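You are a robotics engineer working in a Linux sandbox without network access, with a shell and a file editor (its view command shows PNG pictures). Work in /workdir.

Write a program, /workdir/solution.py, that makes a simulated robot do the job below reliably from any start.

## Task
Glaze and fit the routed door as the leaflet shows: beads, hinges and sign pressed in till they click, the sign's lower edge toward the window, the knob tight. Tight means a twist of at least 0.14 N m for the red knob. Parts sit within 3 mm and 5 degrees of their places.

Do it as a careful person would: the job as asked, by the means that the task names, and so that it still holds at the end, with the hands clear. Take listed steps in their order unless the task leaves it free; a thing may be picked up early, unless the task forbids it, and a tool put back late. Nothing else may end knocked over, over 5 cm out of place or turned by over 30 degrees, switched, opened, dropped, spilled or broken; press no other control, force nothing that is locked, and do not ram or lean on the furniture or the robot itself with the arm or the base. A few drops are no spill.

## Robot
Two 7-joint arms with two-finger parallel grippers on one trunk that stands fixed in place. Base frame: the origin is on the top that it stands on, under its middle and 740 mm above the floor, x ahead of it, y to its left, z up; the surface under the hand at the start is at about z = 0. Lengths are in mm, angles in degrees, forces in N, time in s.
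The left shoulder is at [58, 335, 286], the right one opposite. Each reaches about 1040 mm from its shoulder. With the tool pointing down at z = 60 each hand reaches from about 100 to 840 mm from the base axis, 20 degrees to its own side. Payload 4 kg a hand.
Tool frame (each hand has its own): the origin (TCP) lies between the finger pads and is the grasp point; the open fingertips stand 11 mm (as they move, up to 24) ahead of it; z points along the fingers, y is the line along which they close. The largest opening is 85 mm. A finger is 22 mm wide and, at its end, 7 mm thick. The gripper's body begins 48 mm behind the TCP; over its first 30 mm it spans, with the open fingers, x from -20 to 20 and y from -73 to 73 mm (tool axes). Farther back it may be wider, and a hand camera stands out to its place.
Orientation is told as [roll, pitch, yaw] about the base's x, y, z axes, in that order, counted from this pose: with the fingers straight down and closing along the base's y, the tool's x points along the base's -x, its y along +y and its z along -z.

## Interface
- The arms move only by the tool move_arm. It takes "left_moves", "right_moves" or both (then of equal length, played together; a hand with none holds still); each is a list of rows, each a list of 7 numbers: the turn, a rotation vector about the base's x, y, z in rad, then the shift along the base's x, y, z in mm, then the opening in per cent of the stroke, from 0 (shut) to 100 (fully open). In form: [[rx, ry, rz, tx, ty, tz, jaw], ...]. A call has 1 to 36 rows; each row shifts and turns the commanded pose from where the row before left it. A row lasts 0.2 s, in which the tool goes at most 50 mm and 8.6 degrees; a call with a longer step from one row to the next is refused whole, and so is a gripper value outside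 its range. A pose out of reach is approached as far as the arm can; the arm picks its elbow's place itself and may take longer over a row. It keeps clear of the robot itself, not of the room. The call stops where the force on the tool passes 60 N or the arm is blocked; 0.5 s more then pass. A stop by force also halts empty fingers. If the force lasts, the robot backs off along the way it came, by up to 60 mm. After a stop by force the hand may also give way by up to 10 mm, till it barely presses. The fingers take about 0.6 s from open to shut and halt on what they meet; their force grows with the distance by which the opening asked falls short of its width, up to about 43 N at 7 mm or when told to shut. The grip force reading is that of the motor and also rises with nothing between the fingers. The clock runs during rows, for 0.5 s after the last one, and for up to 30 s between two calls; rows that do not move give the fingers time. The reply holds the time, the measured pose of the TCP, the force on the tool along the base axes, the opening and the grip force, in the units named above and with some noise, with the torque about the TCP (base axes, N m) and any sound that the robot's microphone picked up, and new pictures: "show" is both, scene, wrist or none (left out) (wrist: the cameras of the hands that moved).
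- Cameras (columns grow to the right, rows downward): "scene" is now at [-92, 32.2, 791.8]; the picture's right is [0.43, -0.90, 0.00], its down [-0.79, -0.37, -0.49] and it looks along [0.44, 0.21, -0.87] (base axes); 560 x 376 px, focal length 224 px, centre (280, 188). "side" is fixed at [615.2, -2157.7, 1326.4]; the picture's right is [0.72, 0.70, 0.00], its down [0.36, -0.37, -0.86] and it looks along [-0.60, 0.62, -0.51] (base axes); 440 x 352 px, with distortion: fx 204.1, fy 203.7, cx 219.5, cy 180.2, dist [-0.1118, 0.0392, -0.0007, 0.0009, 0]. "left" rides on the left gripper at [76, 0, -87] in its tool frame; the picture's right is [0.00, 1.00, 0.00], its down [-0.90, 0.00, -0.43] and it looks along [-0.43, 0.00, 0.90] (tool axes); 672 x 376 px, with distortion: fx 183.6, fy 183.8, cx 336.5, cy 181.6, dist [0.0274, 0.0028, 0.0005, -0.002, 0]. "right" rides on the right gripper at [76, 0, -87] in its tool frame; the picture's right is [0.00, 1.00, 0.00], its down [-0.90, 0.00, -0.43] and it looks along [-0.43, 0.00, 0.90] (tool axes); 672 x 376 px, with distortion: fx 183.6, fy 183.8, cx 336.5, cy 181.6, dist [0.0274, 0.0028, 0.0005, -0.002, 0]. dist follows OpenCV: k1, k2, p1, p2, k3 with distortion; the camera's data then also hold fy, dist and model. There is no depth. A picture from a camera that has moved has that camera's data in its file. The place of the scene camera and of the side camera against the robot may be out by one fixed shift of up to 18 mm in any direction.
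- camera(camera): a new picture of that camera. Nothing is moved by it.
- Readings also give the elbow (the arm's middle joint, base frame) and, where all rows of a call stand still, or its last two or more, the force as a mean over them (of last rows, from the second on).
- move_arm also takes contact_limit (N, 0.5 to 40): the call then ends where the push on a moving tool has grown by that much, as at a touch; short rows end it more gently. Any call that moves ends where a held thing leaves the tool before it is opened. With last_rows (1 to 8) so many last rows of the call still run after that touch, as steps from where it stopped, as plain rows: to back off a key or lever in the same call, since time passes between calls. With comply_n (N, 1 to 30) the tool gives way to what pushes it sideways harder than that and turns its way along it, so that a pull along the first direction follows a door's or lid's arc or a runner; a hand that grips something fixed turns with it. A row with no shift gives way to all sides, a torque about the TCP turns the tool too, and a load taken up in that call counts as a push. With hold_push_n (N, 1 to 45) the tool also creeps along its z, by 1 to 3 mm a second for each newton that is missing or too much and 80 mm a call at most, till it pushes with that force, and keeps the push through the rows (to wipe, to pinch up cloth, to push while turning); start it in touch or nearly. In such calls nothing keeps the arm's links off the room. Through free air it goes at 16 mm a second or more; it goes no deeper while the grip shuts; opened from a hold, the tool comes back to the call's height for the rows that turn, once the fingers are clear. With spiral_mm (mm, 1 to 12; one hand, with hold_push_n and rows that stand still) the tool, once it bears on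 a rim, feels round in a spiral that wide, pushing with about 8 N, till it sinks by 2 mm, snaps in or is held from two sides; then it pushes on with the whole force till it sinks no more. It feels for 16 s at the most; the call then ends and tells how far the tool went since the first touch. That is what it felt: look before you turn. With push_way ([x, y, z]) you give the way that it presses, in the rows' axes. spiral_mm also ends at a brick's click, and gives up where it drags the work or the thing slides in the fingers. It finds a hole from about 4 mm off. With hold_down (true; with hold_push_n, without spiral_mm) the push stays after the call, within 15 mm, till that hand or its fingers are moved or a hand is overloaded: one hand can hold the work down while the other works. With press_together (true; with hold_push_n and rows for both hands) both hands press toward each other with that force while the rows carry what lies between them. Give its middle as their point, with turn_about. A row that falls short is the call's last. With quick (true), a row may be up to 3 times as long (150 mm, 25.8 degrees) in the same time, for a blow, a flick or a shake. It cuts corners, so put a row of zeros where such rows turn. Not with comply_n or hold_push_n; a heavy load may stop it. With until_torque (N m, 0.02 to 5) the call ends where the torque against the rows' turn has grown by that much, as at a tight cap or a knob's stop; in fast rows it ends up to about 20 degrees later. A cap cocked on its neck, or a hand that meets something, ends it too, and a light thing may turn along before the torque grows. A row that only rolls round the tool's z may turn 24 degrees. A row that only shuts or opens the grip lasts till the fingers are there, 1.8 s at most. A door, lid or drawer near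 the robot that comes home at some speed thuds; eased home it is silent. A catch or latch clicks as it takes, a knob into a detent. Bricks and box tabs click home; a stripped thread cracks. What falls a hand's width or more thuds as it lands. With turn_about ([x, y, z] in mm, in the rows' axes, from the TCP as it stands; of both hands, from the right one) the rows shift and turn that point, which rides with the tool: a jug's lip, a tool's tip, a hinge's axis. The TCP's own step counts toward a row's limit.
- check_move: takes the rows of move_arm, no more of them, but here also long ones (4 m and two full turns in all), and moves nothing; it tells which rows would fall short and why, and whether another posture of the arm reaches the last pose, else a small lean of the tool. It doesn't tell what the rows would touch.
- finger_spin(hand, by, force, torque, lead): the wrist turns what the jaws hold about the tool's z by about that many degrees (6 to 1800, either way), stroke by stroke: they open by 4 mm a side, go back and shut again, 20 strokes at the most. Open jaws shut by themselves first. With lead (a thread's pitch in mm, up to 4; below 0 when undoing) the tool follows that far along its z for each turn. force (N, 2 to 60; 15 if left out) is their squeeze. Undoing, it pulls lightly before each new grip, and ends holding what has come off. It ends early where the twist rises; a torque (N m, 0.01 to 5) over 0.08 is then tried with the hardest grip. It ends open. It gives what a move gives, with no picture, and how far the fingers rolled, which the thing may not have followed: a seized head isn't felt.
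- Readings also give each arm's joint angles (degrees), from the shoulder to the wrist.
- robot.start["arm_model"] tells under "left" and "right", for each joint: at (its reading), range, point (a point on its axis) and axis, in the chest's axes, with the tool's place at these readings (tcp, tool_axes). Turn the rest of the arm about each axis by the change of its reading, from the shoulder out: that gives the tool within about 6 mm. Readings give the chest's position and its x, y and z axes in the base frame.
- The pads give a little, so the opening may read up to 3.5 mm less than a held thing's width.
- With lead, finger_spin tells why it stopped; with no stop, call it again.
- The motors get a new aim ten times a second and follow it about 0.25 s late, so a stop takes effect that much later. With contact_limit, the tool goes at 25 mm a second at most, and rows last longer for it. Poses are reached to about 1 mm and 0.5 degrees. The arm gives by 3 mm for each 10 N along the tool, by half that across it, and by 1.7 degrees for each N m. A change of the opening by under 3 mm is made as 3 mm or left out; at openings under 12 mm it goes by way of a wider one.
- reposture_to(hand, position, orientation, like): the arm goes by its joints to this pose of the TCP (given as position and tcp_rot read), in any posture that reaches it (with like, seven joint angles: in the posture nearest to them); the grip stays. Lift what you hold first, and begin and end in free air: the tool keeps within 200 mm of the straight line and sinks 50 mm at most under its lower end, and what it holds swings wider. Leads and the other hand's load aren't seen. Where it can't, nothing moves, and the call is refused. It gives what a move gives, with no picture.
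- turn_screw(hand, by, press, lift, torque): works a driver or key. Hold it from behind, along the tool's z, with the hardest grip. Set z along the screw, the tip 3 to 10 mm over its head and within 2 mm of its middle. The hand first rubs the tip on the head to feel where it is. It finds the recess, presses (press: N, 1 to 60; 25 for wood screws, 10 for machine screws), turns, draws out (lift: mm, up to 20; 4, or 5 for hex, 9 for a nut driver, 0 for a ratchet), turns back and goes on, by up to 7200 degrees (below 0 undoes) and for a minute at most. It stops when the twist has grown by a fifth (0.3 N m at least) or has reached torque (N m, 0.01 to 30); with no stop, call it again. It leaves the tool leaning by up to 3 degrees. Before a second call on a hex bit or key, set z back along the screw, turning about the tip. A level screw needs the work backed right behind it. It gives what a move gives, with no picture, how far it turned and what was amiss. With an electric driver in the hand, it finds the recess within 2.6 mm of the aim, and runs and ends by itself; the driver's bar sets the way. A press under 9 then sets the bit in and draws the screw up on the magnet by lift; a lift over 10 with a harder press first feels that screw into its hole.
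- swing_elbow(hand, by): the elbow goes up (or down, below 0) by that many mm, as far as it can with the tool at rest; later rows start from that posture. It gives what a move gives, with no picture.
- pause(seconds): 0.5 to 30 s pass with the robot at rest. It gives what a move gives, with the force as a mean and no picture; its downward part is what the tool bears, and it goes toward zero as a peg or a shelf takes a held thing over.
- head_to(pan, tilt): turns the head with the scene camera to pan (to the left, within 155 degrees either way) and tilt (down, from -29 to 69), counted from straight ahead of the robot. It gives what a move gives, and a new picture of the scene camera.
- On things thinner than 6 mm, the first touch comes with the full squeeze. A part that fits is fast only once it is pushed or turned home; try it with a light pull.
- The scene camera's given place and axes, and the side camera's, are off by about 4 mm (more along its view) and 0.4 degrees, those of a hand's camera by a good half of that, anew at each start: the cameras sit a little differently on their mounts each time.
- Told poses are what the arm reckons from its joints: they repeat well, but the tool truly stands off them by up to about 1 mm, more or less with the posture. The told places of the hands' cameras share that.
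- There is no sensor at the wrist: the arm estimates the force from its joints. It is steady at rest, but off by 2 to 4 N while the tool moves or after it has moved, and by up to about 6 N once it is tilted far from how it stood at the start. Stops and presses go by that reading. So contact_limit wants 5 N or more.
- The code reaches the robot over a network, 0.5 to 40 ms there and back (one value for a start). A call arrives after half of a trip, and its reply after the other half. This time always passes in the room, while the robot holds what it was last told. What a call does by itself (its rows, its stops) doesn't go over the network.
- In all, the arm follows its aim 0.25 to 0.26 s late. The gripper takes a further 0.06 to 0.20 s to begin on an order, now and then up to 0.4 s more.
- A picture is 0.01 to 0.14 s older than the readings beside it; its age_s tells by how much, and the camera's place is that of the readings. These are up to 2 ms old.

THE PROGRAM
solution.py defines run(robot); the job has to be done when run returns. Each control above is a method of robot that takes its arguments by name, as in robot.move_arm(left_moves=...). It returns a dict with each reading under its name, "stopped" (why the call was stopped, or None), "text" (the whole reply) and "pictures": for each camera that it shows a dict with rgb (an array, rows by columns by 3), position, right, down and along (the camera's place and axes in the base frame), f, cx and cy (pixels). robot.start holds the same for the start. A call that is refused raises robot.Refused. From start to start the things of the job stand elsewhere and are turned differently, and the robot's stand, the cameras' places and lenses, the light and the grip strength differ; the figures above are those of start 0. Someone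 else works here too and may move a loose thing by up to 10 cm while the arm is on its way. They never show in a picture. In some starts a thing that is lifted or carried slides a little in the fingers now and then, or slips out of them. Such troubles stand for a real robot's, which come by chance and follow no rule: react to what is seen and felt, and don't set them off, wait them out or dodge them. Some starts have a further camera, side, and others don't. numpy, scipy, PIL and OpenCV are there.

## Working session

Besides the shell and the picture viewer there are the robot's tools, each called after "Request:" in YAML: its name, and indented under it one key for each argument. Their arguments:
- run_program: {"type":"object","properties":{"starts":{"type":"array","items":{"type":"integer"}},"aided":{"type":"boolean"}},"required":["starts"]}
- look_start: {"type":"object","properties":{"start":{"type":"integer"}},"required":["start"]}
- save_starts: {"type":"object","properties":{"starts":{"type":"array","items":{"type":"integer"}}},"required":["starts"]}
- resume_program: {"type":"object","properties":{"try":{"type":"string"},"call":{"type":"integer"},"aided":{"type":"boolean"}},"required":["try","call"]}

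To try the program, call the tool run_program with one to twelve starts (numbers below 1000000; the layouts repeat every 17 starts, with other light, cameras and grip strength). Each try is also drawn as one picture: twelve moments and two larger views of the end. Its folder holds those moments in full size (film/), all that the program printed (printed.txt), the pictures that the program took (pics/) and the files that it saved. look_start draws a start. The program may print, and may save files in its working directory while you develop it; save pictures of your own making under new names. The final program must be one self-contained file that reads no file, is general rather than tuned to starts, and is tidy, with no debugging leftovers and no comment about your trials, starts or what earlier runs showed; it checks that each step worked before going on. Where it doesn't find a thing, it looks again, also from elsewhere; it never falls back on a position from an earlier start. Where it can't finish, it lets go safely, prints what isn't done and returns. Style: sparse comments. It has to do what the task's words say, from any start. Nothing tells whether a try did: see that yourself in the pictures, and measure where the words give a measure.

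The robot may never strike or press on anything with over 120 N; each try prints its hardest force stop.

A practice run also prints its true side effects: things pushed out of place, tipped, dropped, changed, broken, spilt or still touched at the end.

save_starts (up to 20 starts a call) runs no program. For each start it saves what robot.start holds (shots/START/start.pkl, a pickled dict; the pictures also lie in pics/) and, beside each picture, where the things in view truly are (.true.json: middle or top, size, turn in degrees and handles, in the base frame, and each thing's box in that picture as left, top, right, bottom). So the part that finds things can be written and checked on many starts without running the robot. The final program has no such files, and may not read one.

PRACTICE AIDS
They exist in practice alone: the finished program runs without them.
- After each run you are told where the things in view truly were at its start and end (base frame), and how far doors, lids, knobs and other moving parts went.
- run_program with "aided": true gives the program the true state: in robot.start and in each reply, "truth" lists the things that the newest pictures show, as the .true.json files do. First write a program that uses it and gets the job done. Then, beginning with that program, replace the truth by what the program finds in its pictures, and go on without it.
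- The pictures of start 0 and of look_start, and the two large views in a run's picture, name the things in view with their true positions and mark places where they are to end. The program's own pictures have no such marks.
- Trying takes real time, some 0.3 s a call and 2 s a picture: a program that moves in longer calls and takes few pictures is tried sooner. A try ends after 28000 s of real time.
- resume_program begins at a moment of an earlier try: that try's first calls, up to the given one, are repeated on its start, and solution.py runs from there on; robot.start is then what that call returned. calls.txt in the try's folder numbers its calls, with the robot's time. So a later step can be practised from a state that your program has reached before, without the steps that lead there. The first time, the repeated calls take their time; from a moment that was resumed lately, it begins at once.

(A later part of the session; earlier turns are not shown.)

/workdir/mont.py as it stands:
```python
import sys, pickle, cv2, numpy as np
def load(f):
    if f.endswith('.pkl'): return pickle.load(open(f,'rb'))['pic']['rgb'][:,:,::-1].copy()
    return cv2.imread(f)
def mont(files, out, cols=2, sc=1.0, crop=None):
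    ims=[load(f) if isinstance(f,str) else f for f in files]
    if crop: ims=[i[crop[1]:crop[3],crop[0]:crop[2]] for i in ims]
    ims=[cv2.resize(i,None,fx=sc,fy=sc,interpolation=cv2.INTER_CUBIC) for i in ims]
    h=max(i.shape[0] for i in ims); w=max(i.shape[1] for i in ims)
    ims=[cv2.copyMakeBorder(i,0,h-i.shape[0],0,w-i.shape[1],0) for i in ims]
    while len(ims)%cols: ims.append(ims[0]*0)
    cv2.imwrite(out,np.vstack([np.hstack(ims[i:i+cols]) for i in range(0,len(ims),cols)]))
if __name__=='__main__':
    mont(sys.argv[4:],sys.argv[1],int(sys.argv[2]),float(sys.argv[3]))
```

```bash
cd /workdir; cat src/a_geom.py src/b_models.py
```

```text
"""Glaze and fit the cabinet door: pane, long beads, short beads, sign, hinges, knob."""
import collections
import contextlib
import functools
import heapq
import itertools

import cv2
import numpy as np
from scipy.spatial import ConvexHull
from scipy.spatial.transform import Rotation


# ---------------------------------------------------------------- poses and solids (mm, degrees)

def shift(x=0.0, y=0.0, z=0.0):
    T = np.eye(4)
    T[:3, 3] = x, y, z
    return T


def spin(rotvec):
    T = np.eye(4)
    T[:3, :3] = cv2.Rodrigues(np.asarray(rotvec, float))[0]
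    return T


def turn(axis, degrees):
    return spin(np.radians(degrees) * np.eye(3)['xyz'.index(axis)])


def inv(T):
    return np.linalg.inv(T)


def apply(T, points):
    return np.asarray(points, float) @ T[:3, :3].T + T[:3, 3]


def placed(T, position):
    T = T.copy()
    T[:3, 3] = position
    return T


def rotvec(T):
    return Rotation.from_matrix(T[:3, :3]).as_rotvec()


def apart(A, B):
    """Distance and angle between two poses."""
    return np.linalg.norm(A[:3, 3] - B[:3, 3]), np.degrees(np.linalg.norm(rotvec(inv(A) @ B)))


def heading(v):
    return np.degrees(np.arctan2(v[1], v[0]))


def unit(v):
    return v / np.maximum(np.linalg.norm(v, axis=-1, keepdims=True), 1e-9)


def angle(a, b):
    return np.degrees(np.arccos(np.clip(np.dot(a, b), -1, 1)))


def leaning(up):
    """The smallest turn that takes z to this direction."""
    up = unit(np.asarray(up, float))
    axis = np.cross((0, 0, 1), up) if up[2] > -0.9999 else np.array([1.0, 0, 0])
    return spin(unit(axis) * np.arccos(np.clip(up[2], -1, 1)))


def ranked(options, extra):
    """Options, each led by its cost, cheapest first; the extra cost is worked out only where it may matter."""
    heap = [(option[0], i, False) for i, option in enumerate(options)]
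    heapq.heapify(heap)
    while heap and heap[0][0] < np.inf:
        cost, i, whole = heapq.heappop(heap)
        if whole:
            yield cost, *options[i][1:]
        else:
            heapq.heappush(heap, (cost + extra(*options[i][1:]), i, True))


def least(options):
    return next(options, (np.inf,))[0]


def box(xs, ys, zs):
    return np.array(list(itertools.product(xs, ys, zs)), float)


def lathe(*rings, sides=12):
    a = np.arange(sides) * 2 * np.pi / sides
    return np.vstack([np.c_[r * np.cos(a), r * np.sin(a), np.full(sides, z)] for r, z in rings])


class Shape:
    """A union of convex solids, with sample points along its edges."""

    def __init__(self, solids, step=3.0):
        self.solids, self.planes, samples = solids, [], []
        for corners in solids:
            hull = ConvexHull(corners)
            self.planes.append(np.unique(hull.equations.round(5), axis=0))
            for i, (tri, others) in enumerate(zip(hull.simplices, hull.neighbors)):
                for k, j in enumerate(others):
                    n1, n2 = hull.equations[i, :3], hull.equations[j, :3]
                    if j > i and n1 @ n2 < 0.9999:
                        a, b = corners[np.delete(tri, k)]
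                        n = max(1, round(np.linalg.norm(b - a) / step))
                        samples += [(a + (b - a) * (m + 0.5) / n, unit(b - a), n1, n2) for m in range(n)]
        self.points, self.dirs, self.normals1, self.normals2 = np.array(samples).transpose(1, 0, 2)
        self.corners = np.vstack(solids)
        self.cloud = np.vstack([self.corners, self.points])

    def distance(self, points):
        return np.min([(points @ p[:, :3].T + p[:, 3]).max(-1) for p in self.planes], axis=0)

    def hit(self, eye, points):
        """Where each ray from the eye first meets the shape, as a fraction of the way to its point."""
        first = np.full(len(points), np.inf)
        for p in self.planes:
            slope = (points - eye) @ p[:, :3].T
            t = -(p[:, :3] @ eye + p[:, 3]) / np.where(np.abs(slope) < 1e-9, 1e-9, slope)
            enter, leave = np.where(slope < 0, t, 0).max(1), np.where(slope >= 0, t, np.inf).min(1)
            first = np.where(enter < leave, np.minimum(first, enter), first)
        return first

    def gap(self, other, T):
        """The distance to another shape that stands at T in this one's frame."""
        return min(self.distance(apply(T, other.cloud)).min(), other.distance(apply(inv(T), self.cloud)).min())

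    def creases(self, eye):
        """Samples on sharp edges whose two faces are both in sight: points, directions, a way across."""
        ray = unit(eye - self.points)
        k = np.flatnonzero((np.minimum((ray * self.normals1).sum(1), (ray * self.normals2).sum(1)) > 0.1)
                           & ((self.normals1 * self.normals2).sum(1) < 0.3))
        k = k[self.hit(eye, self.points[k]) > 0.997]
        return self.points[k], self.dirs[k], self.normals1[k] - self.normals2[k]

    def outline(self, eye):
        """Edge samples on the silhouette: points, directions, outward normals, how squarely their face is seen."""
        ray = unit(eye - self.points)
        c1, c2 = (ray * self.normals1).sum(1), (ray * self.normals2).sum(1)
        k = np.flatnonzero((c1 > 0) != (c2 > 0))
        out = unit(np.cross(ray[k], self.dirs[k]))
        out *= np.sign((out * (self.normals1[k] + self.normals2[k])).sum(1))[:, None]
        free = np.isinf(self.hit(eye, self.points[k] + 0.4 * out))
        k = k[free]
        return self.points[k], self.dirs[k], out[free], np.maximum(c1, c2)[k]


# ---------------------------------------------------------------- the robot

DOWN = np.diag([-1.0, 1.0, -1.0, 1.0])
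UPPER_ARM, FOREARM, WRIST = 421.0, 314.0, 310.0
STROKE = 85.0
PAD = 11.0
CAMERA = (76.0, 0.0, -87.0)
MAST = [box((-100, 40), (-55, 60), (0, 100)),
        np.vstack([box((-78, -22), (-28, 28), (100,)), box((-188, -132), (-28, 28), (800,))])]


def tip_reach(opening):
    return np.interp(opening, (0, 20, 38, 59, 72, 85), (24.2, 24.2, 22.8, 19.3, 15.8, 11.0))


@functools.lru_cache(None)
def gripper(opening):
    """Fingertips, fingers, links, palm, wrist and what stands out from it, in the tool frame."""
    tip, y = tip_reach(opening), opening / 2
    finger = [box((-PAD, PAD), (y, y + 7), (tip - 7, tip)),
              box((-PAD, PAD), (y, y + 13), (tip - 43, tip - 7)),
              np.vstack([box((-14, 14), (y, y + 33), (tip - 44,)), box((-19, 19), (5, 65 + y / 5), (-78, -98))])]
    return Shape([s * (1, side, 1) for s in finger for side in (1, -1)] + [
        box((-20, 20), (-42, 42), (-100, -57)),
        lathe((42, -100), (48, -WRIST - 45), sides=6),
        box((40, 100), (-15, 15), (-125, -82)),
        box((-56, -30), (-16, 16), (-125, -80)),
        box((40, 86), (-46, 46), (-182, -155))], step=25)


@functools.lru_cache(None)
def fingers(opening):
    return Shape(gripper(opening).solids[:7], step=8)


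# ---------------------------------------------------------------- the door
# Its frame: origin on the bench under its middle, x toward the hinges, y toward the sign.

FACE = 24.0
GLASS_TOP = 16.0
REBATE = (58.0, 95.0)
POCKET = (50.8, 13.8)
POCKET_Y = 123.0
HOLES = [(79.0, y, FACE) for y in (-99.0, -71.0, 71.0, 99.0)]
STUD_X = -79.0
PITCH = 1.0
WORK_AREA = ((-420, 400), (-540, 640))

DOOR = Shape([box((-100, 100), (-150, 150), (0, GLASS_TOP)), box((STUD_X - 3, STUD_X + 3), (-3, 3), (FACE, 36))]
             + [box((s * 58, s * 100), (-150, 150), (0, FACE)) for s in (1, -1)]
             + [box((-100, 100), (s * 95, s * 150), (0, FACE)) for s in (1, -1)]
             + [box((s * 75, s * 114), (t * 125, t * 164), (0, 20)) for s in (1, -1) for t in (1, -1)], step=100)
LEAFLET = Shape([np.vstack([box((0, 193), (-210, 210), (0,)), box((134,), (-210, 210), (265,))])], step=15)


# ---------------------------------------------------------------- the parts

Grip = collections.namedtuple('Grip', 'tool width cost fits offset')


def pinches(seat, width, pitches, offsets=(0,), fits=False):
    """Grips across the y of a frame, with the fingertips no deeper than its origin."""
    return [Grip(seat @ shift(offset, 0, PAD * abs(np.sin(np.radians(pitch)))) @ turn('y', pitch) @ turn('z', flip)
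                 @ shift(z=tip_reach(width)) @ DOWN, width, (pitch / 10) ** 2 + fits * abs(offset) / 8, fits, offset)
            for pitch in pitches for offset in offsets for flip in (0, 180)]


def clasps(middle, width, pitches, depth, fits=False):
    """Grips across y from all round a point, with the fingertips past it."""
    return [Grip(shift(*middle) @ turn('y', pitch) @ turn('z', flip) @ shift(z=tip_reach(width) - depth) @ DOWN,
                 width, 8 - depth + fits * (pitch / 8) ** 2, fits, 0) for pitch in pitches for flip in (0, 180)]


def bar(length, width):
    """A chart pattern for a strip with nothing of its colour round it."""
    x, y = length / 2, width / 2
    return [(-x, x, -y, y, 1), (-x, x, y + 6, y + 14, -0.2), (-x, x, -y - 14, -y - 6, -0.2),
            (x + 8, x + 24, -y, y, -0.3), (-x - 24, -x - 8, -y, y, -0.3)]


class Kind:
    """A sort of part: its look, the ways it can lie (the right way up first), and how it can be held."""

    def __init__(self, name, colour, solids, pattern, yaws, spins, rests, twins, grips, unseen=(), rim=FACE,
                 proud=1.5, snaps=True):
        self.name, self.colour, self.pattern, self.yaws, self.spins = name, colour, pattern, yaws, spins
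        self.rests, self.twins, self.grips = rests, twins, grips
        self.rim = rim          # the highest level that it has to clear on its way in
        self.proud = proud      # how high it stands in its place before it is driven home
        self.snaps = snaps
        self.shape = Shape(solids, step=2.5)
        self.body = Shape(solids + list(unseen), step=12)
        self.middle = self.shape.cloud.mean(0)
        top = 100 * (1 - self.shape.hit(np.array([0, 0, 100.0]), np.zeros((1, 3)))[0])
        self.touches = pinches(shift(z=top), 0, LEANS)

    def foot(self, T):
        return apply(T, self.body.corners)[:, 2].min()

    def resting(self, T, level):
        return shift(z=level - self.foot(T)) @ T

    def tilt(self, T, rest):
        """How far it lies from a rest."""
        return min(angle((T @ twin)[2, :3], rest[2, :3]) for twin in self.twins)

    def lies_at(self, T, place):
        x, y, z = (inv(place) @ T)[:3, 3]
        twist = min(apart(T @ twin, place)[1] for twin in (FLIPS if self in BEADS else self.twins))
        if self in BEADS:
            x /= 4      # its ends are hard to see there
        return np.hypot(x, y) < 3 and z < self.proud + 2 and twist < (18 if self is KNOB else 4)


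LEVEL = np.eye(4)
LEANS = (0, -6, 6, -12, 12, -18, 18)
STEEP = LEANS + (-26, 26, -35, 35)
HALF_TURN = range(0, 180, 6)
FULL_TURN = range(0, 360, 30)
FLIPS = [LEVEL] + [turn(axis, 180) for axis in 'zxy']
ROLLS = [turn('x', roll) for roll in (0, 90, -90, 180)]


def bead(name, length, offsets, rim):
    return Kind(name, 'brown', [box((-length / 2, length / 2), (-5.5, 5.5), (-8.5, 8.5))], bar(length, 11), HALF_TURN,
                (0,), ROLLS, FLIPS[:2],
                pinches(shift(z=2), 11, LEANS, (0, -16, 16) + offsets, fits=True)
                + [g for roll in ROLLS[1:3] for g in pinches(roll @ shift(z=-3.5), 17, STEEP, offsets)]
                + pinches(ROLLS[3] @ shift(z=2), 11, LEANS), rim=rim, proud=2.0)


PANE = Kind('pane', 'green', [box((-33, 33), (-11, 11), (3, 15)), box((-11, 11), (-33, 33), (3, 15))],
            [(-33, 33, -11, 11, 0.5), (-11, 11, -33, 33, 0.5)]
            + [(x - 8, x + 8, y - 8, y + 8, -0.25) for x in (-27, 27) for y in (-27, 27)], range(0, 90, 10), (0,),
            [LEVEL], FLIPS[:2],
            [g for yaw in (0, 90) for g in pinches(shift(z=4.5) @ turn('z', yaw), 66, LEANS + (-24, 24), fits=True)],
            unseen=[box((-57, 57), (-94, 94), (0, 3))], proud=0.0, snaps=False)
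GLASS = Shape(PANE.body.solids[2:], step=4)
LONG_BEAD = bead('long bead', 189, (-36, 36, -56, 56), FACE)
SHORT_BEAD = bead('short bead', 92, (-34, 34), 33.0)
BEADS = (LONG_BEAD, SHORT_BEAD)
GRAIN = (-6, -6, 1, 5, 4, 8)     # how much lighter a bead's side is 1 to 6 mm above its middle than below
SIGN = Kind('sign', 'green', [box((-49.8, 49.8), (-12.8, 12.8), (-5.8, 5.8))], bar(100, 20), HALF_TURN, (0,),
            ROLLS, [LEVEL],
            pinches(shift(z=-0.5), 26, LEANS, (0, -16, 16, -34, 34), fits=True)
            + [g for roll in ROLLS[1:3] for g in pinches(roll @ shift(z=3), 12, STEEP, (0, -36, 36))]
            + pinches(ROLLS[3] @ shift(z=-3.5), 26, STEEP, (0, -36, 36)))
LETTERS = np.array([[c == '#' for c in row] for row in (
    '..########...##..##########...########..##########........####.....###.##########...',
    '..###........##..###....###...###..........###...........######....###.####....###..',
    '..########...##..#########.....#######.....###..........########...###.####....###..',
    '..###........##..###...###..........###....###.........##########..###.####...####..',
    '..###........##..###....###...########.....###.........###....###..###..#########...')], float)
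HINGE = Kind('hinge', 'brass',
             [box((-10.9, 23.5), (-23.8, 23.8), (0, 3)), box((-6.8, 6.8), (-19.8, 19.8), (3, 10.4)),
              apply(shift(23.5, 0, 5.2) @ turn('x', 90), lathe((4.2, -23.8), (4.2, 23.8), sides=8)),
              box((23.8, 26), (-23.8, 23.8), (5.2, 23.6))],
             [(-16, 16, -16, 16, 1.3), (-44, 44, -44, 44, -0.6)], (0,), FULL_TURN,
             [turn('y', pitch) for pitch in (24.8, -50, 95, 204)], [LEVEL],
             pinches(shift(z=4), 40, (0, -6, 6, -12, 12, -16, 16), fits=True)
             + [g for depth in (3, 8) for g in clasps((9, 0, 5), 48, range(0, 360, 12), depth)],
             unseen=[lathe((3.6, 0), (3.6, -8), (1.5, -10.5), sides=6) + (0, y, 0) for y in (-14, 14)], proud=9.0)
KNOB = Kind('knob', 'red', [lathe((8.6, 0), (8.6, 16)), lathe((9, 15), (16.1, 17.2), (16.1, 27.2), (12.2, 30.3), (1, 31))],
            [(-10, 10, -10, 10, 1.2), (-32, 32, -32, 32, -0.6)], (0,), FULL_TURN,
            [LEVEL, turn('y', 66), turn('y', 175)], [turn('z', yaw) for yaw in range(0, 360, 30)],
            clasps((0, 0, 22.2), 32, (0, -10, 10, -20, 20), 8, fits=True)
            + clasps((0, 0, 22.2), 32, range(30, 181, 15), 6), rim=36.0, proud=6.4, snaps=False)

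STEPS = [(PANE, [shift(z=13)]),
         (LONG_BEAD, [shift(s * 52.2, 0, 24.5) @ turn('z', s * 90) for s in (1, -1)]),
         (SHORT_BEAD, [shift(0, s * 89.2, 24.5) @ turn('z', 90 + s * 90) for s in (1, -1)]),
         (SIGN, [shift(0, POCKET_Y, 26.8)]),
         (HINGE, [shift(77.7, y, FACE) for y in (85, -85)]),
         (KNOB, [shift(STUD_X, 0, FACE)])]
```

```bash
cd /workdir; cat src/c_vision.py; cat dev.py fake.py
```

```text
# ---------------------------------------------------------------- seeing

def filled(mask):
    out = np.zeros(mask.shape, np.uint8)
    cv2.drawContours(out, cv2.findContours(mask.astype(np.uint8), cv2.RETR_EXTERNAL, cv2.CHAIN_APPROX_SIMPLE)[0],
                     -1, 1, -1)
    return out


def grown(mask, pixels):
    return cv2.dilate(mask.astype(np.uint8), np.ones((2 * pixels + 1,) * 2, np.uint8)) > 0


def matted(mask, rgb):
    """The mask with the blurred pixels round it that are more of its colour than of what lies beyond."""
    def mean(where):
        weight = np.dstack([where.astype(np.float32)] * 3)
        return cv2.blur(rgb * weight, (9, 9)) / (cv2.blur(weight, (9, 9)) + 1e-6)

    rgb = rgb.astype(np.float32)
    inner, outer = mean(mask), mean(~grown(mask, 2))
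    return (mask > 0) | grown(mask, 1) & (((rgb - 0.45 * inner - 0.55 * outer) * (inner - outer)).sum(2) > 0)


def hsv(rgb):
    h, s, v = cv2.split(cv2.cvtColor(cv2.GaussianBlur(rgb.astype(np.float32) / 255, (0, 0), 0.6), cv2.COLOR_RGB2HSV))
    return np.where(h > 300, h - 360, h), s, v


def white_balance(rgb):
    """Gains that bring the bench to a set grey."""
    _, s, v = hsv(rgb)
    bench = (s < 0.27) & (v > 0.2) & (v < 0.56)
    return np.array([100, 106, 107]) / np.median(rgb[bench], axis=0) if bench.mean() > 0.02 else np.ones(3)


def colour_masks(rgb):
    h, s, v = hsv(rgb)
    lit = v > 0.07
    masks = dict(
        green=filled((h > 100) & (h < 165) & (s > 0.27) & lit),
        red=filled((h > -15) & (h < 9) & (s > 0.3) & lit),
        brown=(h >= 8) & (h < 24) & (s > 0.36) & lit,
        brass=(h < 50) & (((h > 34.5) & (s > 0.54)) | ((h > 26) & (s > 0.8))) & lit,
        gleam=(v > 0.8) | ((h > 36) & (h < 75) & (s > 0.3) & (v > 0.5)),
        pale=(h > 38) & (h < 75) & (s > 0.2) & (s < 0.55) & (v > 0.55),
        white=filled((s < 0.2) & (v > 0.62) & (rgb[..., 0] > 0.97 * rgb[..., 2])),
        wall=(h > 30) & (h < 75) & (s > 0.25) & (v < 0.62),
        thing=((s > 0.3) & (v > 0.13)) | (v > 0.8))
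    for name in ('green', 'red', 'brown'):
        masks[name] = matted(masks[name], rgb)
    return {name: m.astype(np.uint8) for name, m in masks.items()}


def sample(image, uv, how=cv2.INTER_LINEAR):
    """Image values at an array of pixel positions; zero outside."""
    flat = np.clip(uv, -9, 9999).astype(np.float32).reshape(-1, 2)
    n = len(flat)
    flat = np.vstack([flat, np.zeros((-n % 256 + 256, 2), np.float32)]).reshape(-1, 256, 2)
    values = cv2.remap(image, flat, None, how)
    return values.reshape(-1, *image.shape[2:])[:n].reshape(*uv.shape[:-1], *image.shape[2:])


class View:
    """An undistorted picture of a hand's camera."""

    def __init__(self, hand, picture, tool, opening):
        self.hand, self.tool = hand, tool
        self.focal = np.array([picture['f'], picture.get('fy', picture['f'])])
        self.centre = np.array([picture['cx'], picture['cy']])
        K = np.vstack([np.c_[np.diag(self.focal), self.centre], (0, 0, 1)])
        size = picture['rgb'].shape[1::-1]
        mx, my = cv2.initUndistortRectifyMap(K, np.array(picture.get('dist', np.zeros(5)), float), None, K, size,
                                             cv2.CV_32FC1)
        self.rgb = cv2.remap(picture['rgb'], mx, my, cv2.INTER_CUBIC)
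        if hand.gains is None:
            hand.gains = white_balance(self.rgb[:size[1] // 2])
        self.masks = colour_masks(self.rgb * hand.gains)
        self.told = shift(*picture['position'])
        axes = np.array([picture['right'], picture['down'], picture['along']]).T
        self.told[:3, :3] = Rotation.from_matrix(axes).as_matrix()
        self.seen = (mx > 2) & (mx < size[0] - 3) & (my > 2) & (my < size[1] - 3)
        self.hide(fingers(round(opening)), tool, 3)

    @property
    def pose(self):
        return self.told @ self.hand.mount

    def pixels(self, points):
        c = apply(inv(self.pose), points)
        return np.where(c[..., 2:] > 5, c[..., :2] / np.maximum(c[..., 2:], 5) * self.focal + self.centre, -99)

    def drawn(self, shape, T):
        mask = np.zeros(self.seen.shape, np.uint8)
        T = inv(self.pose) @ T
        for corners in shape.solids:
            c = apply(T, corners)
            front, back = c[c[:, 2] >= 5][:, None], c[c[:, 2] < 5][None]
            if len(front):
                cut = front + (back - front) * (front[..., 2:] - 5) / (front[..., 2:] - back[..., 2:])
                c = np.concatenate([front, cut], axis=1).reshape(-1, 3)
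                uv = (c[:, :2] / c[:, 2:] * self.focal + self.centre) * 16
                cv2.fillConvexPoly(mask, cv2.convexHull(uv.round().astype(np.int32)), 1, cv2.LINE_8, 4)
        return mask > 0

    def hide(self, shape, T, pixels):
        self.seen &= ~grown(self.drawn(shape, T), pixels)

    def sees(self, uv):
        return sample(self.seen.view(np.uint8), uv, cv2.INTER_NEAREST) > 0

    def shows(self, colour, uv):
        return sample(self.masks[colour], uv, cv2.INTER_NEAREST) > 0

    def profiles(self, points, dirs, outward, reach):
        """Lines of pixels across model edges, from inside to outside, for those that are in sight."""
        uv = self.pixels(points)
        along = unit(self.pixels(points + 0.2 * dirs) - uv)
        across = along[:, ::-1] * (1, -1)
        across *= np.sign(((self.pixels(points + 0.2 * outward) - uv) * across).sum(1))[:, None]
        steps = np.arange(-reach - 3, reach + 3.01, 0.25)
        lines = uv[:, None] + across[:, None] * steps[:, None]
        k = np.flatnonzero(self.sees(lines).all(1))
        strips = lines[k] + along[k, None] * np.array([-1, 0, 1])[:, None, None, None]
        return k, uv[k], across[k], steps, strips


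def peak(strength, allowed):
    """Per row, the sub-sample index of the highest allowed local maximum, and its height."""
    a, b, c = strength[:, :-2], strength[:, 1:-1], strength[:, 2:]
    height = np.where((b >= a) & (b > c) & allowed[..., 1:-1], b, 0)
    i, j = np.arange(len(b)), height.argmax(1)
    return j + 1 + 0.5 * (a - c)[i, j] / np.minimum((a - 2 * b + c)[i, j], -1e-6), height[i, j]


def outline_edges(view, shape, colour, T, reach):
    """Where the silhouette of a shape of this colour lies in the picture."""
    points, dirs, outward, square = shape.outline(apply(inv(T), view.pose[:3, 3]))
    R = T[:3, :3].T
    k, uv, across, steps, strips = view.profiles(apply(T, points), dirs @ R, outward @ R, reach)
    inside = np.cumsum(view.shows(colour, strips).mean(0), axis=1)
    step = (2 * inside[:, 12:-12] - inside[:, :-24] - inside[:, 24:]) / 12
    best = (step - 0.15 * np.abs(steps[12:-12]) / reach).argmax(1)
    rough = steps[12:-12][best]
    rgb = sample(view.rgb.astype(np.float32), strips, cv2.INTER_CUBIC).mean(0)
    index, height = peak(np.linalg.norm(rgb[:, 4:] - rgb[:, :-4], axis=2), np.abs(steps[2:-2] - rough[:, None]) < 1.3)
    sharp = height > 6
    offset = np.where(sharp, steps[2] + 0.25 * index, rough)
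    weight = np.where(sharp, 1, 0.3) * np.clip(square[k] / 0.25, 0.2, 1)
    good = step[np.arange(len(k)), best] > 0.5
    return points[k][good], (uv + across * offset[:, None])[good], across[good], weight[good]


def contrast_edges(view, T, reach, points, dirs, outward):
    """The strongest change of colour near each of these edge samples."""
    R = T[:3, :3].T
    k, uv, across, steps, strips = view.profiles(apply(T, points), dirs @ R, outward @ R, reach)
    rgb = sample(view.rgb.astype(np.float32), strips, cv2.INTER_CUBIC).mean(0)
    index, height = peak(np.linalg.norm(rgb[:, 4:] - rgb[:, :-4], axis=2), np.abs(steps[2:-2]) <= reach)
    return points[k], uv + across * (steps[2] + 0.25 * index)[:, None], across, np.clip(height / 20, 0, 1) ** 2


def part_edges(kind, view, T, reach):
    found = outline_edges(view, kind.shape, kind.colour, T, reach)
    if reach > 2 or kind is KNOB:
        return found
    *inner, weight = contrast_edges(view, T, reach, *kind.shape.creases(apply(inv(T), view.pose[:3, 3])))
    return tuple(map(np.concatenate, zip(found, (*inner, 0.3 * weight))))


def door_rim():
    rows = []
    for (hx, hy), y, side in (((100, 150), 0, 1), (REBATE, 0, -1), (POCKET, POCKET_Y, -1)):
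        for s in (-1, 1):
            rows += [((s * hx, y + t, FACE), (0, 1, 0), (s * side, 0, 0)) for t in np.arange(4 - hy, hy - 3, 5)]
            rows += [((t, y + s * hy, FACE), (1, 0, 0), (0, s * side, 0)) for t in np.arange(4 - hx, hx - 3, 5)]
    return np.array(rows, float).transpose(1, 0, 2)


DOOR_RIM = door_rim()


def door_edges(view, T, reach):
    """Where the door's light face ends in the picture."""
    points, dirs, outward = DOOR_RIM
    R = T[:3, :3].T
    k, uv, across, steps, strips = view.profiles(apply(T, points), dirs @ R, outward @ R, reach)
    light = sample(view.rgb[..., :2].mean(2, dtype=np.float32), strips, cv2.INTER_CUBIC).mean(0)
    index, height = peak(light[:, :-4] - light[:, 4:], np.abs(steps[2:-2]) <= reach)
    good = (height > 10) & (light[:, :8].mean(1) > 100)
    offset = steps[2] + 0.25 * index
    return points[k][good], (uv + across * offset[:, None])[good], across[good], np.clip(height[good] / 30, 0, 1)


def pixel_slopes(view, T, points, uv, across):
    """Edge errors in pixels, and their slopes for small motions of the model and of the camera."""
    M = inv(view.pose) @ T
    c = apply(M, points)
    flat = c[:, :2] / c[:, 2:]
    error = ((flat * view.focal + view.centre - uv) * across).sum(1)
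    g = across * view.focal
    g = np.c_[g, -(g * flat).sum(1)] / c[:, 2:]
    own = g @ M[:3, :3]
    return error, np.c_[own, np.cross(points, own)], -np.c_[g, np.cross(c, g)]


def nudged(T, step):
    return T @ shift(*step[:3]) @ spin(step[3:])


def offset_of(T):
    return np.r_[T[:3, 3], rotvec(T)]


def firmness(mm, degrees, frame=np.eye(4)):
    """Weights that tie a pose to a guess, given its spread along and about the axes of a frame."""
    R = frame[:3, :3].T
    return np.diag(1 / np.r_[mm * np.ones(3), np.radians(degrees) * np.ones(3)]) @ np.kron(np.eye(2), R)


def fitted(edges, T, views, tie, reaches, calibrate=None):
    """Move a pose (and a hand's camera mount) until its edges lie on those in the views; also tells the misfit."""
    guess, errors = T, np.zeros(0)
    mount_tie = firmness(3.0, 0.3) if calibrate else firmness(1e-4, 1e-5)
    for reach in reaches:
        found = [edges(view, T, reach) for view in views]
        for _ in range(3):
            errors, own, mount = map(np.concatenate, zip(*(pixel_slopes(v, T, *f[:3]) for v, f in zip(views, found))))
            weight = np.concatenate([f[3] for f in found]) / (1 + (errors / (0.3 * reach)) ** 2)
            weight = np.sqrt(weight) / 0.5
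            A = np.vstack([np.c_[own, mount] * weight[:, None], np.c_[tie, 0 * tie], np.c_[0 * tie, mount_tie]])
            b = np.r_[errors * weight, tie @ offset_of(inv(guess) @ T),
                      mount_tie @ offset_of(calibrate.mount) if calibrate else np.zeros(6)]
            step = np.linalg.lstsq(A, -b, rcond=None)[0]
            T = nudged(T, step[:6])
            if calibrate:
                calibrate.mount = nudged(calibrate.mount, step[6:])
    return T, (np.median(np.abs(errors)) if len(errors) > 12 else np.inf)


def overlap(shape, colour, T, views, pixels=4):
    """How well the shape's silhouettes cover that colour around them, from 0 to 1."""
    both = either = 0
    for view in views:
        drawn = view.drawn(shape, T)
        shown = (view.masks[colour] > 0) & grown(drawn, pixels)
        both += np.count_nonzero(drawn & shown & view.seen)
        either += np.count_nonzero((drawn | shown) & view.seen)
    return both / max(either, 30)


class Chart:
    """A level grid on which the views are laid together."""

    def __init__(self, frame, xs, ys, cell):
        self.frame, self.cell = frame, cell
        self.grid = np.stack(np.meshgrid(np.arange(*xs, cell), np.arange(*ys, cell), 0, indexing='ij'), -1)[:, :, 0]

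    def evidence(self, views, colour, height):
        """The share of the views that show this colour at each cell, and how many see the cell."""
        points = apply(self.frame, self.grid + (0, 0, height))
        shown = count = 0
        for view in views:
            uv = view.pixels(points)
            seen = view.sees(uv) / np.linalg.norm(points - view.pose[:3, 3], axis=-1) ** 2
            shown, count = shown + seen * view.shows(colour, uv), count + seen
        return (shown / np.maximum(count, 1e-12)).astype(np.float32), count > 0

    def kernel(self, pattern, yaw):
        n = int(max(np.abs(p[:4]).max() for p in pattern) * 1.42 / self.cell) + 1
        u = np.arange(-n, n + 1) * self.cell
        c, s = np.cos(np.radians(yaw)), np.sin(np.radians(yaw))
        x, y = u[:, None] * c + u * s, u * c - u[:, None] * s
        patches = [((x >= x0) & (x <= x1) & (y >= y0) & (y <= y1), w) for x0, x1, y0, y1, w in pattern]
        return sum(m * w / max(m.sum(), 1) for m, w in patches).astype(np.float32)

    def matches(self, views, colour, heights, pattern, yaws, least, spacing):
        """Scores and poses where a pattern of weighted rectangles fits the colour, best first."""
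        options, scores = list(itertools.product(heights, yaws)), []
        for height in heights:
            evidence = self.evidence(views, colour, height)[0]
            scores += [cv2.filter2D(evidence, -1, self.kernel(pattern, yaw), borderType=cv2.BORDER_CONSTANT)
                       for yaw in yaws]
        best, which = np.max(scores, axis=0), np.argmax(scores, axis=0)
        found = []
        while best.max() > least and len(found) < 6:
            at = np.unravel_index(best.argmax(), best.shape)
            height, yaw = options[which[at]]
            found.append((best[at], self.frame @ shift(*self.grid[at][:2], height) @ turn('z', yaw)))
            best[np.linalg.norm(self.grid - self.grid[at], axis=-1) < spacing] = -1
        return found


def refitted(kind, T, views, tie, reaches=(5, 3, 2, 1.5)):
    return fitted(functools.partial(part_edges, kind), T, views, tie, reaches)[0]


def likeness(kind, T, views):
    return overlap(kind.shape, kind.colour, T, views)


def glass_contrast(T, views):
    weights = [contrast_edges(view, T, 2, *GLASS.outline(apply(inv(T), view.pose[:3, 3]))[:3])[3] for view in views]
    return np.concatenate(weights + [[0]]).mean()


def legibility(T, views):
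    """How well the sign's letters show on its face at this pose; zero if that face isn't seen."""
    rows, columns = np.indices(LETTERS.shape)
    points = apply(T, np.stack([columns - 41.5, 4.0 - 2 * rows, np.full(rows.shape, 5.8)], -1))
    scores = []
    for view in views:
        uv = view.pixels(points)
        seen = view.sees(uv)
        if seen.sum() > 100 and unit(view.pose[:3, 3] - T[:3, 3]) @ T[:3, 2] > 0.25:
            light = sample(view.rgb[..., 0].astype(np.float32), uv)[seen]
            scores.append(np.corrcoef(light, LETTERS[seen])[0, 1] - 0.25 if light.std() > 4 else -0.25)
    return np.mean(scores) if scores else 0.0


def grain(T, views):
    """Above zero if a bead's grain shows that its top is on top at this pose."""
    score = 0.0
    for view in views:
        facing = unit(apply(inv(T), view.pose[:3, 3]))[1]
        upper = box(range(-40, 41, 4), (5.5 * np.sign(facing),), range(1, 7))
        uv = view.pixels(apply(T, [upper, upper * (1, 1, -1)]))
        light = np.log(sample(view.rgb[..., 0].astype(np.float32), uv).clip(1)) * view.sees(uv).all(0)
        score += facing ** 2 * (light[0] - light[1]).reshape(-1, 6).mean(0) @ GRAIN
    return score


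def settled(kind, T, views):
    """The part refitted as lying squarely on the bench or the door, if it nearly does."""
    for level, rest in itertools.product((0.0, FACE), kind.rests):
        if abs(kind.foot(T) - level) < 3.5 and kind.tilt(T, rest) < 7:
            up = min((twin[:3, :3] @ rest[2, :3] for twin in kind.twins), key=lambda up: angle(up, T[2, :3]))
            flat = kind.resting(placed(inv(leaning(T[:3, :3] @ up)) @ T, T[:3, 3]), level)
            flat = refitted(kind, flat, views, firmness((3, 3, 0.01), (0.01, 0.01, 3), inv(flat)), (3, 2, 1.5))
            if likeness(kind, flat, views) > likeness(kind, T, views) - 0.025:
                return flat
    return T


def recognised(kind, views, near):
    """The pose of a part of this kind that lies near a point, or None."""
    chart = Chart(shift(*near[:2]), (-170, 170), (-170, 170), 2.5)
    spots = chart.matches(views, kind.colour, (6, 14, 22, 32, 42), kind.pattern, kind.yaws, 0.45, 22)
    for _, spot in sorted(spots, key=lambda s: np.linalg.norm(s[1][:2, 3] - near[:2]) / 300 - s[0])[:3]:
        guesses = [spot @ turn('z', yaw) @ rest @ shift(*-kind.middle) for rest in kind.rests for yaw in kind.spins]
        for count, reaches in ((6, (7, 4)), (1, (4, 3, 2, 1.5))):
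            guesses = [refitted(kind, T, views, firmness(8, 10), reaches) for T in guesses]
            guesses = sorted(guesses, key=lambda T: -likeness(kind, T, views))[:count]
        T = settled(kind, guesses[0], views)
        if likeness(kind, T, views) > 0.78:
            if kind is PANE:
                return max(T, T @ turn('z', 90), key=lambda T: glass_contrast(T, views))
            if kind is SIGN:
                return max((T @ flip for flip in FLIPS), key=lambda T: legibility(T, views))
            if kind in BEADS:
                return max(T, T @ ROLLS[3], key=lambda T: grain(T, views) + 0.6 * T[2, 2])
            return T
    return None




import pickle as _pk, time as _tm
_count = [0]; _now = [0.0]
def _picture(self):
    reply = self.call(self.still(1), show='wrist')
    _count[0] += 1
    _pk.dump(dict(pic=reply['pictures'][self.side], side=self.side, tool=self.pose, opening=self.opening, truth=reply.get('truth'), mount=self.mount, gains=self.gains,
                  load=self.load and (self.load.kind.name, self.load.pose), door=_job[0].room and _job[0].room.door), open(f'v{_count[0]:03d}.pkl', 'wb'))
    v = View(self, reply['pictures'][self.side], self.pose, self.opening); v.no = _count[0]
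    return v
Hand.picture = _picture
np.set_printoptions(precision=2, suppress=True, linewidth=200)
_log = open('trace.txt', 'w'); _calls = [0]; _job = [None]
def trace(*a):
    print(f'[{_calls[0]} {_now[0]:.0f}s cpu{_tm.process_time():.0f} w{(_tm.time() - _t0) / 60:.0f}]', *[f'{x:.2f}' if isinstance(x, float) else x for x in a], file=_log, flush=True)
def offset_deg(T):
    return np.r_[T[:3, 3], np.degrees(rotvec(T))]
_note = Hand.note
_t0 = _tm.time(); _bad = [0]
def _note2(self, reply, rows=None):
    _now[0] = reply.get('time_s', 0); _calls[0] += 1
    for l in reply['text'].splitlines():
        if not l.startswith(('left_', 'right_', 'left joints', 'right joints', 'chest', 'head', 'time_s', 'stopped in row', 'stops so', 'fingers rolled', 'strokes', 'left hand out of', 'right hand out of', 'hardest press')): trace('   >>', l[:200])
    if _tm.time() - _t0 > 4500 or _bad[0] > 200: trace('GUARD'); raise SystemExit('dev guard')
    return _note(self, reply, rows)
Hand.note = _note2
_cf = Hand.can_follow
def _cf2(self, poses):
    self.checked = 'refused'; ok = _cf(self, poses); _calls[0] += 1
    _bad[0] += not ok
    if _bad[0] > 200: trace('GUARD'); raise SystemExit('dev guard')
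    if not ok: trace('   check', self.side, poses[-1][:3, 3], 'lean', lean(poses[-1]), self.checked[:300].replace('\n', ' | '))
    return ok
Hand.can_follow = _cf2
_init = Job.__init__
def _init2(self, robot):
    _job[0] = self; _init(self, robot); _calls[0] = 0
Job.__init__ = _init2
_cal = Job.calibrate
def _cal2(self, hand):
    _cal(self, hand); r = self.room
    trace('calibrated', hand.side, offset_deg(hand.mount), 'door', offset_deg(r.door), 'leaflets', [offset_deg(inv(r.door) @ T)[[0, 1, 5]] for T in r.leaflets], 'walls', [round(d - n @ r.door[:3, 3]) for n, d in r.walls])
Job.calibrate = _cal2
_fit = Job.fit
def _fit2(self, kind, target):
    n = len(self.room.parts); r = self.room
    _pk.dump(dict(start={k: v for k, v in _start[0].items() if k != 'pictures'}, time=_now[0], n=n, count=_count[0], door=r.door, leaflets=r.leaflets, walls=r.walls, tops=r.relief.tops, frame=r.chart.frame,
                  hands=[dict(mount=h.mount, gains=h.gains, jaw=h.jaw, parked=h.parked, aim=h.aim) for h in self.hands],
                  views=[(v.no, np.packbits(v.seen)) for v in self.views]), open(f'state{n}.pkl', 'wb'))
    trace('STEP', n, kind.name)
    return _fit(self, kind, target)
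Job.fit = _fit2
_start = [None]; _run = run
def run(robot):
    _start[0] = robot.start
    _run(robot); trace('END')
def restore(robot, folder, n):
    s = _pk.load(open(f'/workdir/runs/{folder}/state{n}.pkl', 'rb')); _start[0] = robot.start = {**s['start'], **robot.start}
    job = Job(robot); _count[0] = 500
    for h, d in zip(job.hands, s['hands']): h.__dict__.update(d)
    for no, seen in s['views']:
        r = _pk.load(open(f'/workdir/runs/{folder}/v{no:03d}.pkl', 'rb')); v = View(job.hands[r['side'] == 'right'], r['pic'], r['tool'], r['opening']); v.no = no
        v.seen = np.unpackbits(seen)[:v.seen.size].reshape(v.seen.shape) > 0; job.views.append(v)
    room = job.room = Room(s['frame'], job.views[:2], [h.shoulder for h in job.hands]); room.door, room.leaflets, room.walls = s['door'], s['leaflets'], s['walls']
    room.relief = Relief(room.chart, job.views[:2], job.views[:2], room.known()); room.relief.tops = s["tops"]; room.relief.halo = (30 - 5 * cv2.distanceTransform((s["tops"] < 60).astype(np.uint8), cv2.DIST_L2, 3)).clip(0)
    todo = [(kind, target) for kind, targets in STEPS for target in targets]; room.parts = todo[:n]
    for v in job.views: job.mark(v)
    return job, todo[n:]
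_travel = Job.travel
def _travel2(self, hand, goal):
    _travel(self, hand, goal)
    if abs(hand.joints[2]) > 60: trace('   joints', hand.side, hand.pose[:3, 3].round(), hand.joints.round())
Job.travel = _travel2
exec(open('off.py').read())
def trace(*a): print(*[f'{x:.2f}' if isinstance(x, float) else x for x in a])
def restored(folder, n, upto=None):
    s = pickle.load(open(f'runs/{folder}/state{n}.pkl', 'rb'))
    job = Job(types.SimpleNamespace(start=s['start'], Refused=KeyError))
    for h, d in zip(job.hands, s['hands']): h.__dict__.update(d); h.pose = h.aim; h.joints = h.posture(h.pose)
    def view(no):
        r = pickle.load(open(f'runs/{folder}/v{no:03d}.pkl', 'rb')); v = View(job.hands[r['side'] == 'right'], r['pic'], r['tool'], r['opening']); v.no = no; return v
    for no, seen in s['views']:
        v = view(no); v.seen = np.unpackbits(seen)[:v.seen.size].reshape(v.seen.shape) > 0; job.views.append(v)
    room = job.room = Room(s['frame'], job.views[:2], [h.shoulder for h in job.hands]); room.door, room.leaflets, room.walls = s['door'], s['leaflets'], s['walls']
    room.relief = Relief(room.chart, job.views[:2], job.views[:2], room.known()); room.relief.tops = s["tops"]; room.relief.halo = (30 - 5 * cv2.distanceTransform((s["tops"] < 60).astype(np.uint8), cv2.DIST_L2, 3)).clip(0)
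    todo = [(kind, target) for kind, targets in STEPS for target in targets]; room.parts = todo[:n]
    for v in job.views: job.mark(v)
    def more(nos):
        vs=[view(no) for no in nos]
        for v in vs: job.mark(v)
        job.views += vs; return vs
    return job, todo[n], more
def put(h,T): h.pose=h.aim=T; h.joints=h.posture(T)
def perfect():
    def follow(self, poses): put(self, poses[-1])
    def journey(self, poses):
        print('   journey', self.side, len(poses), poses[-1][:3,3].round(), 'top', max(T[2,3] for T in poses).round()); put(self, poses[-1])
    Hand.follow, Hand.journey, Hand.can_follow = follow, journey, lambda self, poses: True
```

```bash
cd /workdir; cat t19.py; echo ----; cat t18.py; echo ----; cat t17.py; echo ---; cat off.py | head -30; ls runs | tail -20; df -h . | tail -1
```

```text
exec(open('fake.py').read()); perfect()
job,(kind,tg),more=restored('026_start1',7); vs=more([63,64,65]); 
near=np.array((250,180,30.)); part=recognised(kind,vs,near); print(offset_deg(part),likeness(kind,part,vs))
v2=more([67,68,69]); p2=recognised(kind,v2,near); print(offset_deg(p2),likeness(kind,p2,v2),likeness(kind,p2,vs), likeness(kind,refitted(kind,p2,vs,firmness(8,10)),vs))
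chart = Chart(shift(*near[:2]), (-170, 170), (-170, 170), 2.5)
print([(round(float(s),2),T[:3,3]) for s,T in chart.matches(vs, kind.colour, (6, 14, 22, 32, 42), kind.pattern, kind.yaws, 0.45, 22)], apply(p2,kind.middle))
ims=[]
for v in vs:
    a=overlay(v,[(kind.shape,p2)],4,70); v.rgb=(v.masks['brass']*200)[...,None].repeat(3,2); ims.append(np.vstack([a,overlay(v,[(kind.shape,p2)],4,70)]))
cv2.imwrite('v/a.png',np.hstack(ims))
----
exec(open('fake.py').read()); perfect()
job,(kind,tg),more=restored('026_start6',3); vs=more([33,34,35]); part=recognised(kind,vs,np.array((600,-98,5.)))
r=job.room; print([offset_deg(T) for T in r.leaflets]); seen=set()
for twin,grip in itertools.product(kind.twins,kind.grips):
    T=part@twin@grip.tool
    if lean(T)<50 and T[1,3]<-100 and twin is kind.twins[0]:
        c=apply(T,gripper(31).cloud); d=LEAFLET.distance(apply(inv(r.leaflets[0]),c)); w=r.walls[0][1]-c@r.walls[0][0]-np.where(c[:,2]>280,65,0)
        print(T[:3,3].round(),T[:3,2].round(2),round(yaw_of(T)),'leaf',d.min().round(),c[d.argmin()].round(),'wall',w.min().round(),c[w.argmin()].round())
----
exec(open('fake.py').read()); perfect()
job,(kind,tg),more=restored('023_start1',8); vs=more([61,62,63]); part=recognised(kind,vs,np.array((375,-137,5.)))
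L,R=job.hands; put(R,vs[-1].tool)
for cost,hand,p,grip in itertools.islice(job.picks(kind,part,vs,tg),6):
    T=p@grip.tool; print(round(cost,1),hand.side,round(lean(T)),round(yaw_of(T)))
A=tool_pose((300,-200,100),-100); B=tool_pose((314,55,110),-30,(0.1,.7,-.7)); w=R.swing(A,B); print(len(w),apart(w[-1],B),[T[2,3].round() for T in w])
job,(kind,tg),more=restored('023_start15',4); vs=more([54,55,56]); part=recognised(kind,vs,np.array((306,-206,5.)))
L,R=job.hands; put(R,vs[-1].tool); R.parked=False
for cost,hand,p,grip in job.picks(kind,part,vs,tg):
    if hand is R:
        print(cost); T=backed(p@grip.tool,45); hand.prepare(31); job.send(hand,T); put(hand,p@grip.tool); hand.load=Load(kind,grip,inv(grip.tool))
        for c,act in job.handovers(hand,hand.load,tg):
            g,X,twin,gr=act.args; T=X@inv(hand.load.pose); U=X@twin@gr.tool
            print(round(c,1),X[:3,3],gr.offset,'giver',T[:3,3].round(),hand.posture(T).round(),'taker',hand.other.posture(U).round())
            job.send(hand,T); job.travel(L,backed(U,60)@shift(x=-45)); break
        break
---
import glob, pickle, sys, types, time
exec(''.join(open(f).read() for f in sorted(glob.glob('src/*.py'))))
np.set_printoptions(precision=2, suppress=True, linewidth=170)
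class FH:
    def __init__(s, side): s.side=side; s.mount=np.eye(4); s.gains=None
def loadv(d, nos=None, mounts=True):
    H={s:FH(s) for s in ('left','right')}; out=[]
    for f in sorted(glob.glob(d+'/v[0-9]*.pkl')):
        no=int(f[-7:-4])
        if nos is not None and no not in nos: continue
        r=pickle.load(open(f,'rb')); H[r['side']].gains=r.get('gains',H[r['side']].gains); v=View(H[r['side']],r['pic'],r['tool'],r['opening']); v.no=no; v.truth=r['truth']; v.rec=r; out.append(v)
        if mounts: H[r['side']].mount=r['mount']
    return out
def mosaic(views, frame, xs, ys, cell, z=0):
    ch=Chart(frame,xs,ys,cell); P=apply(frame,ch.grid+(0,0,z)); best=np.zeros(P.shape[:2]); im=np.zeros(P.shape,np.uint8)
    for v in views:
        uv=v.pixels(P); w=v.sees(uv)/np.linalg.norm(P-v.pose[:3,3],axis=-1); m=w>best
        im[m]=sample(v.rgb,uv)[m]; best=np.maximum(best,w)
    return im[::-1,::-1,::-1].copy()
def overlay(v, items, sc=2, crop=None):
    im=v.rgb[...,::-1].copy(); im[~v.seen]=(im[~v.seen]*.6+(40,0,0)).astype(np.uint8)
    im=cv2.resize(im,None,fx=sc,fy=sc,interpolation=cv2.INTER_CUBIC); allp=[]
    for shape,T in items:
        pts=shape.outline(apply(inv(T),v.pose[:3,3]))[0] if isinstance(shape,Shape) else shape
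        for p in (v.pixels(apply(T,pts))+.5)*sc-.5:
            cv2.circle(im,tuple(np.clip(p,-99,9999).round().astype(int)),1,(255,0,255),-1); allp.append(p)
    if crop:
        allp=np.array(allp); allp=allp[(allp>0).all(1)&(allp<im.shape[1::-1]).all(1)]
        c=np.clip(((allp.min(0)+allp.max(0))/2).astype(int)-crop*sc//2,0,np.array(im.shape[1::-1])-crop*sc); im=im[c[1]:c[1]+crop*sc,c[0]:c[0]+crop*sc]
    cv2.putText(im,str(getattr(v,'no','')),(3,14),0,.5,(255,255,255)); return im
021_start3
022_start0
023_start0
023_start1
023_start15
023_start3
024_start3
025_start15
026_start1
026_start10
026_start11
026_start12
026_start15
026_start2
026_start4
026_start5
026_start6
026_start7
026_start8
026_start9
/dev/vda        252G  4.7G   77G   6% /
```

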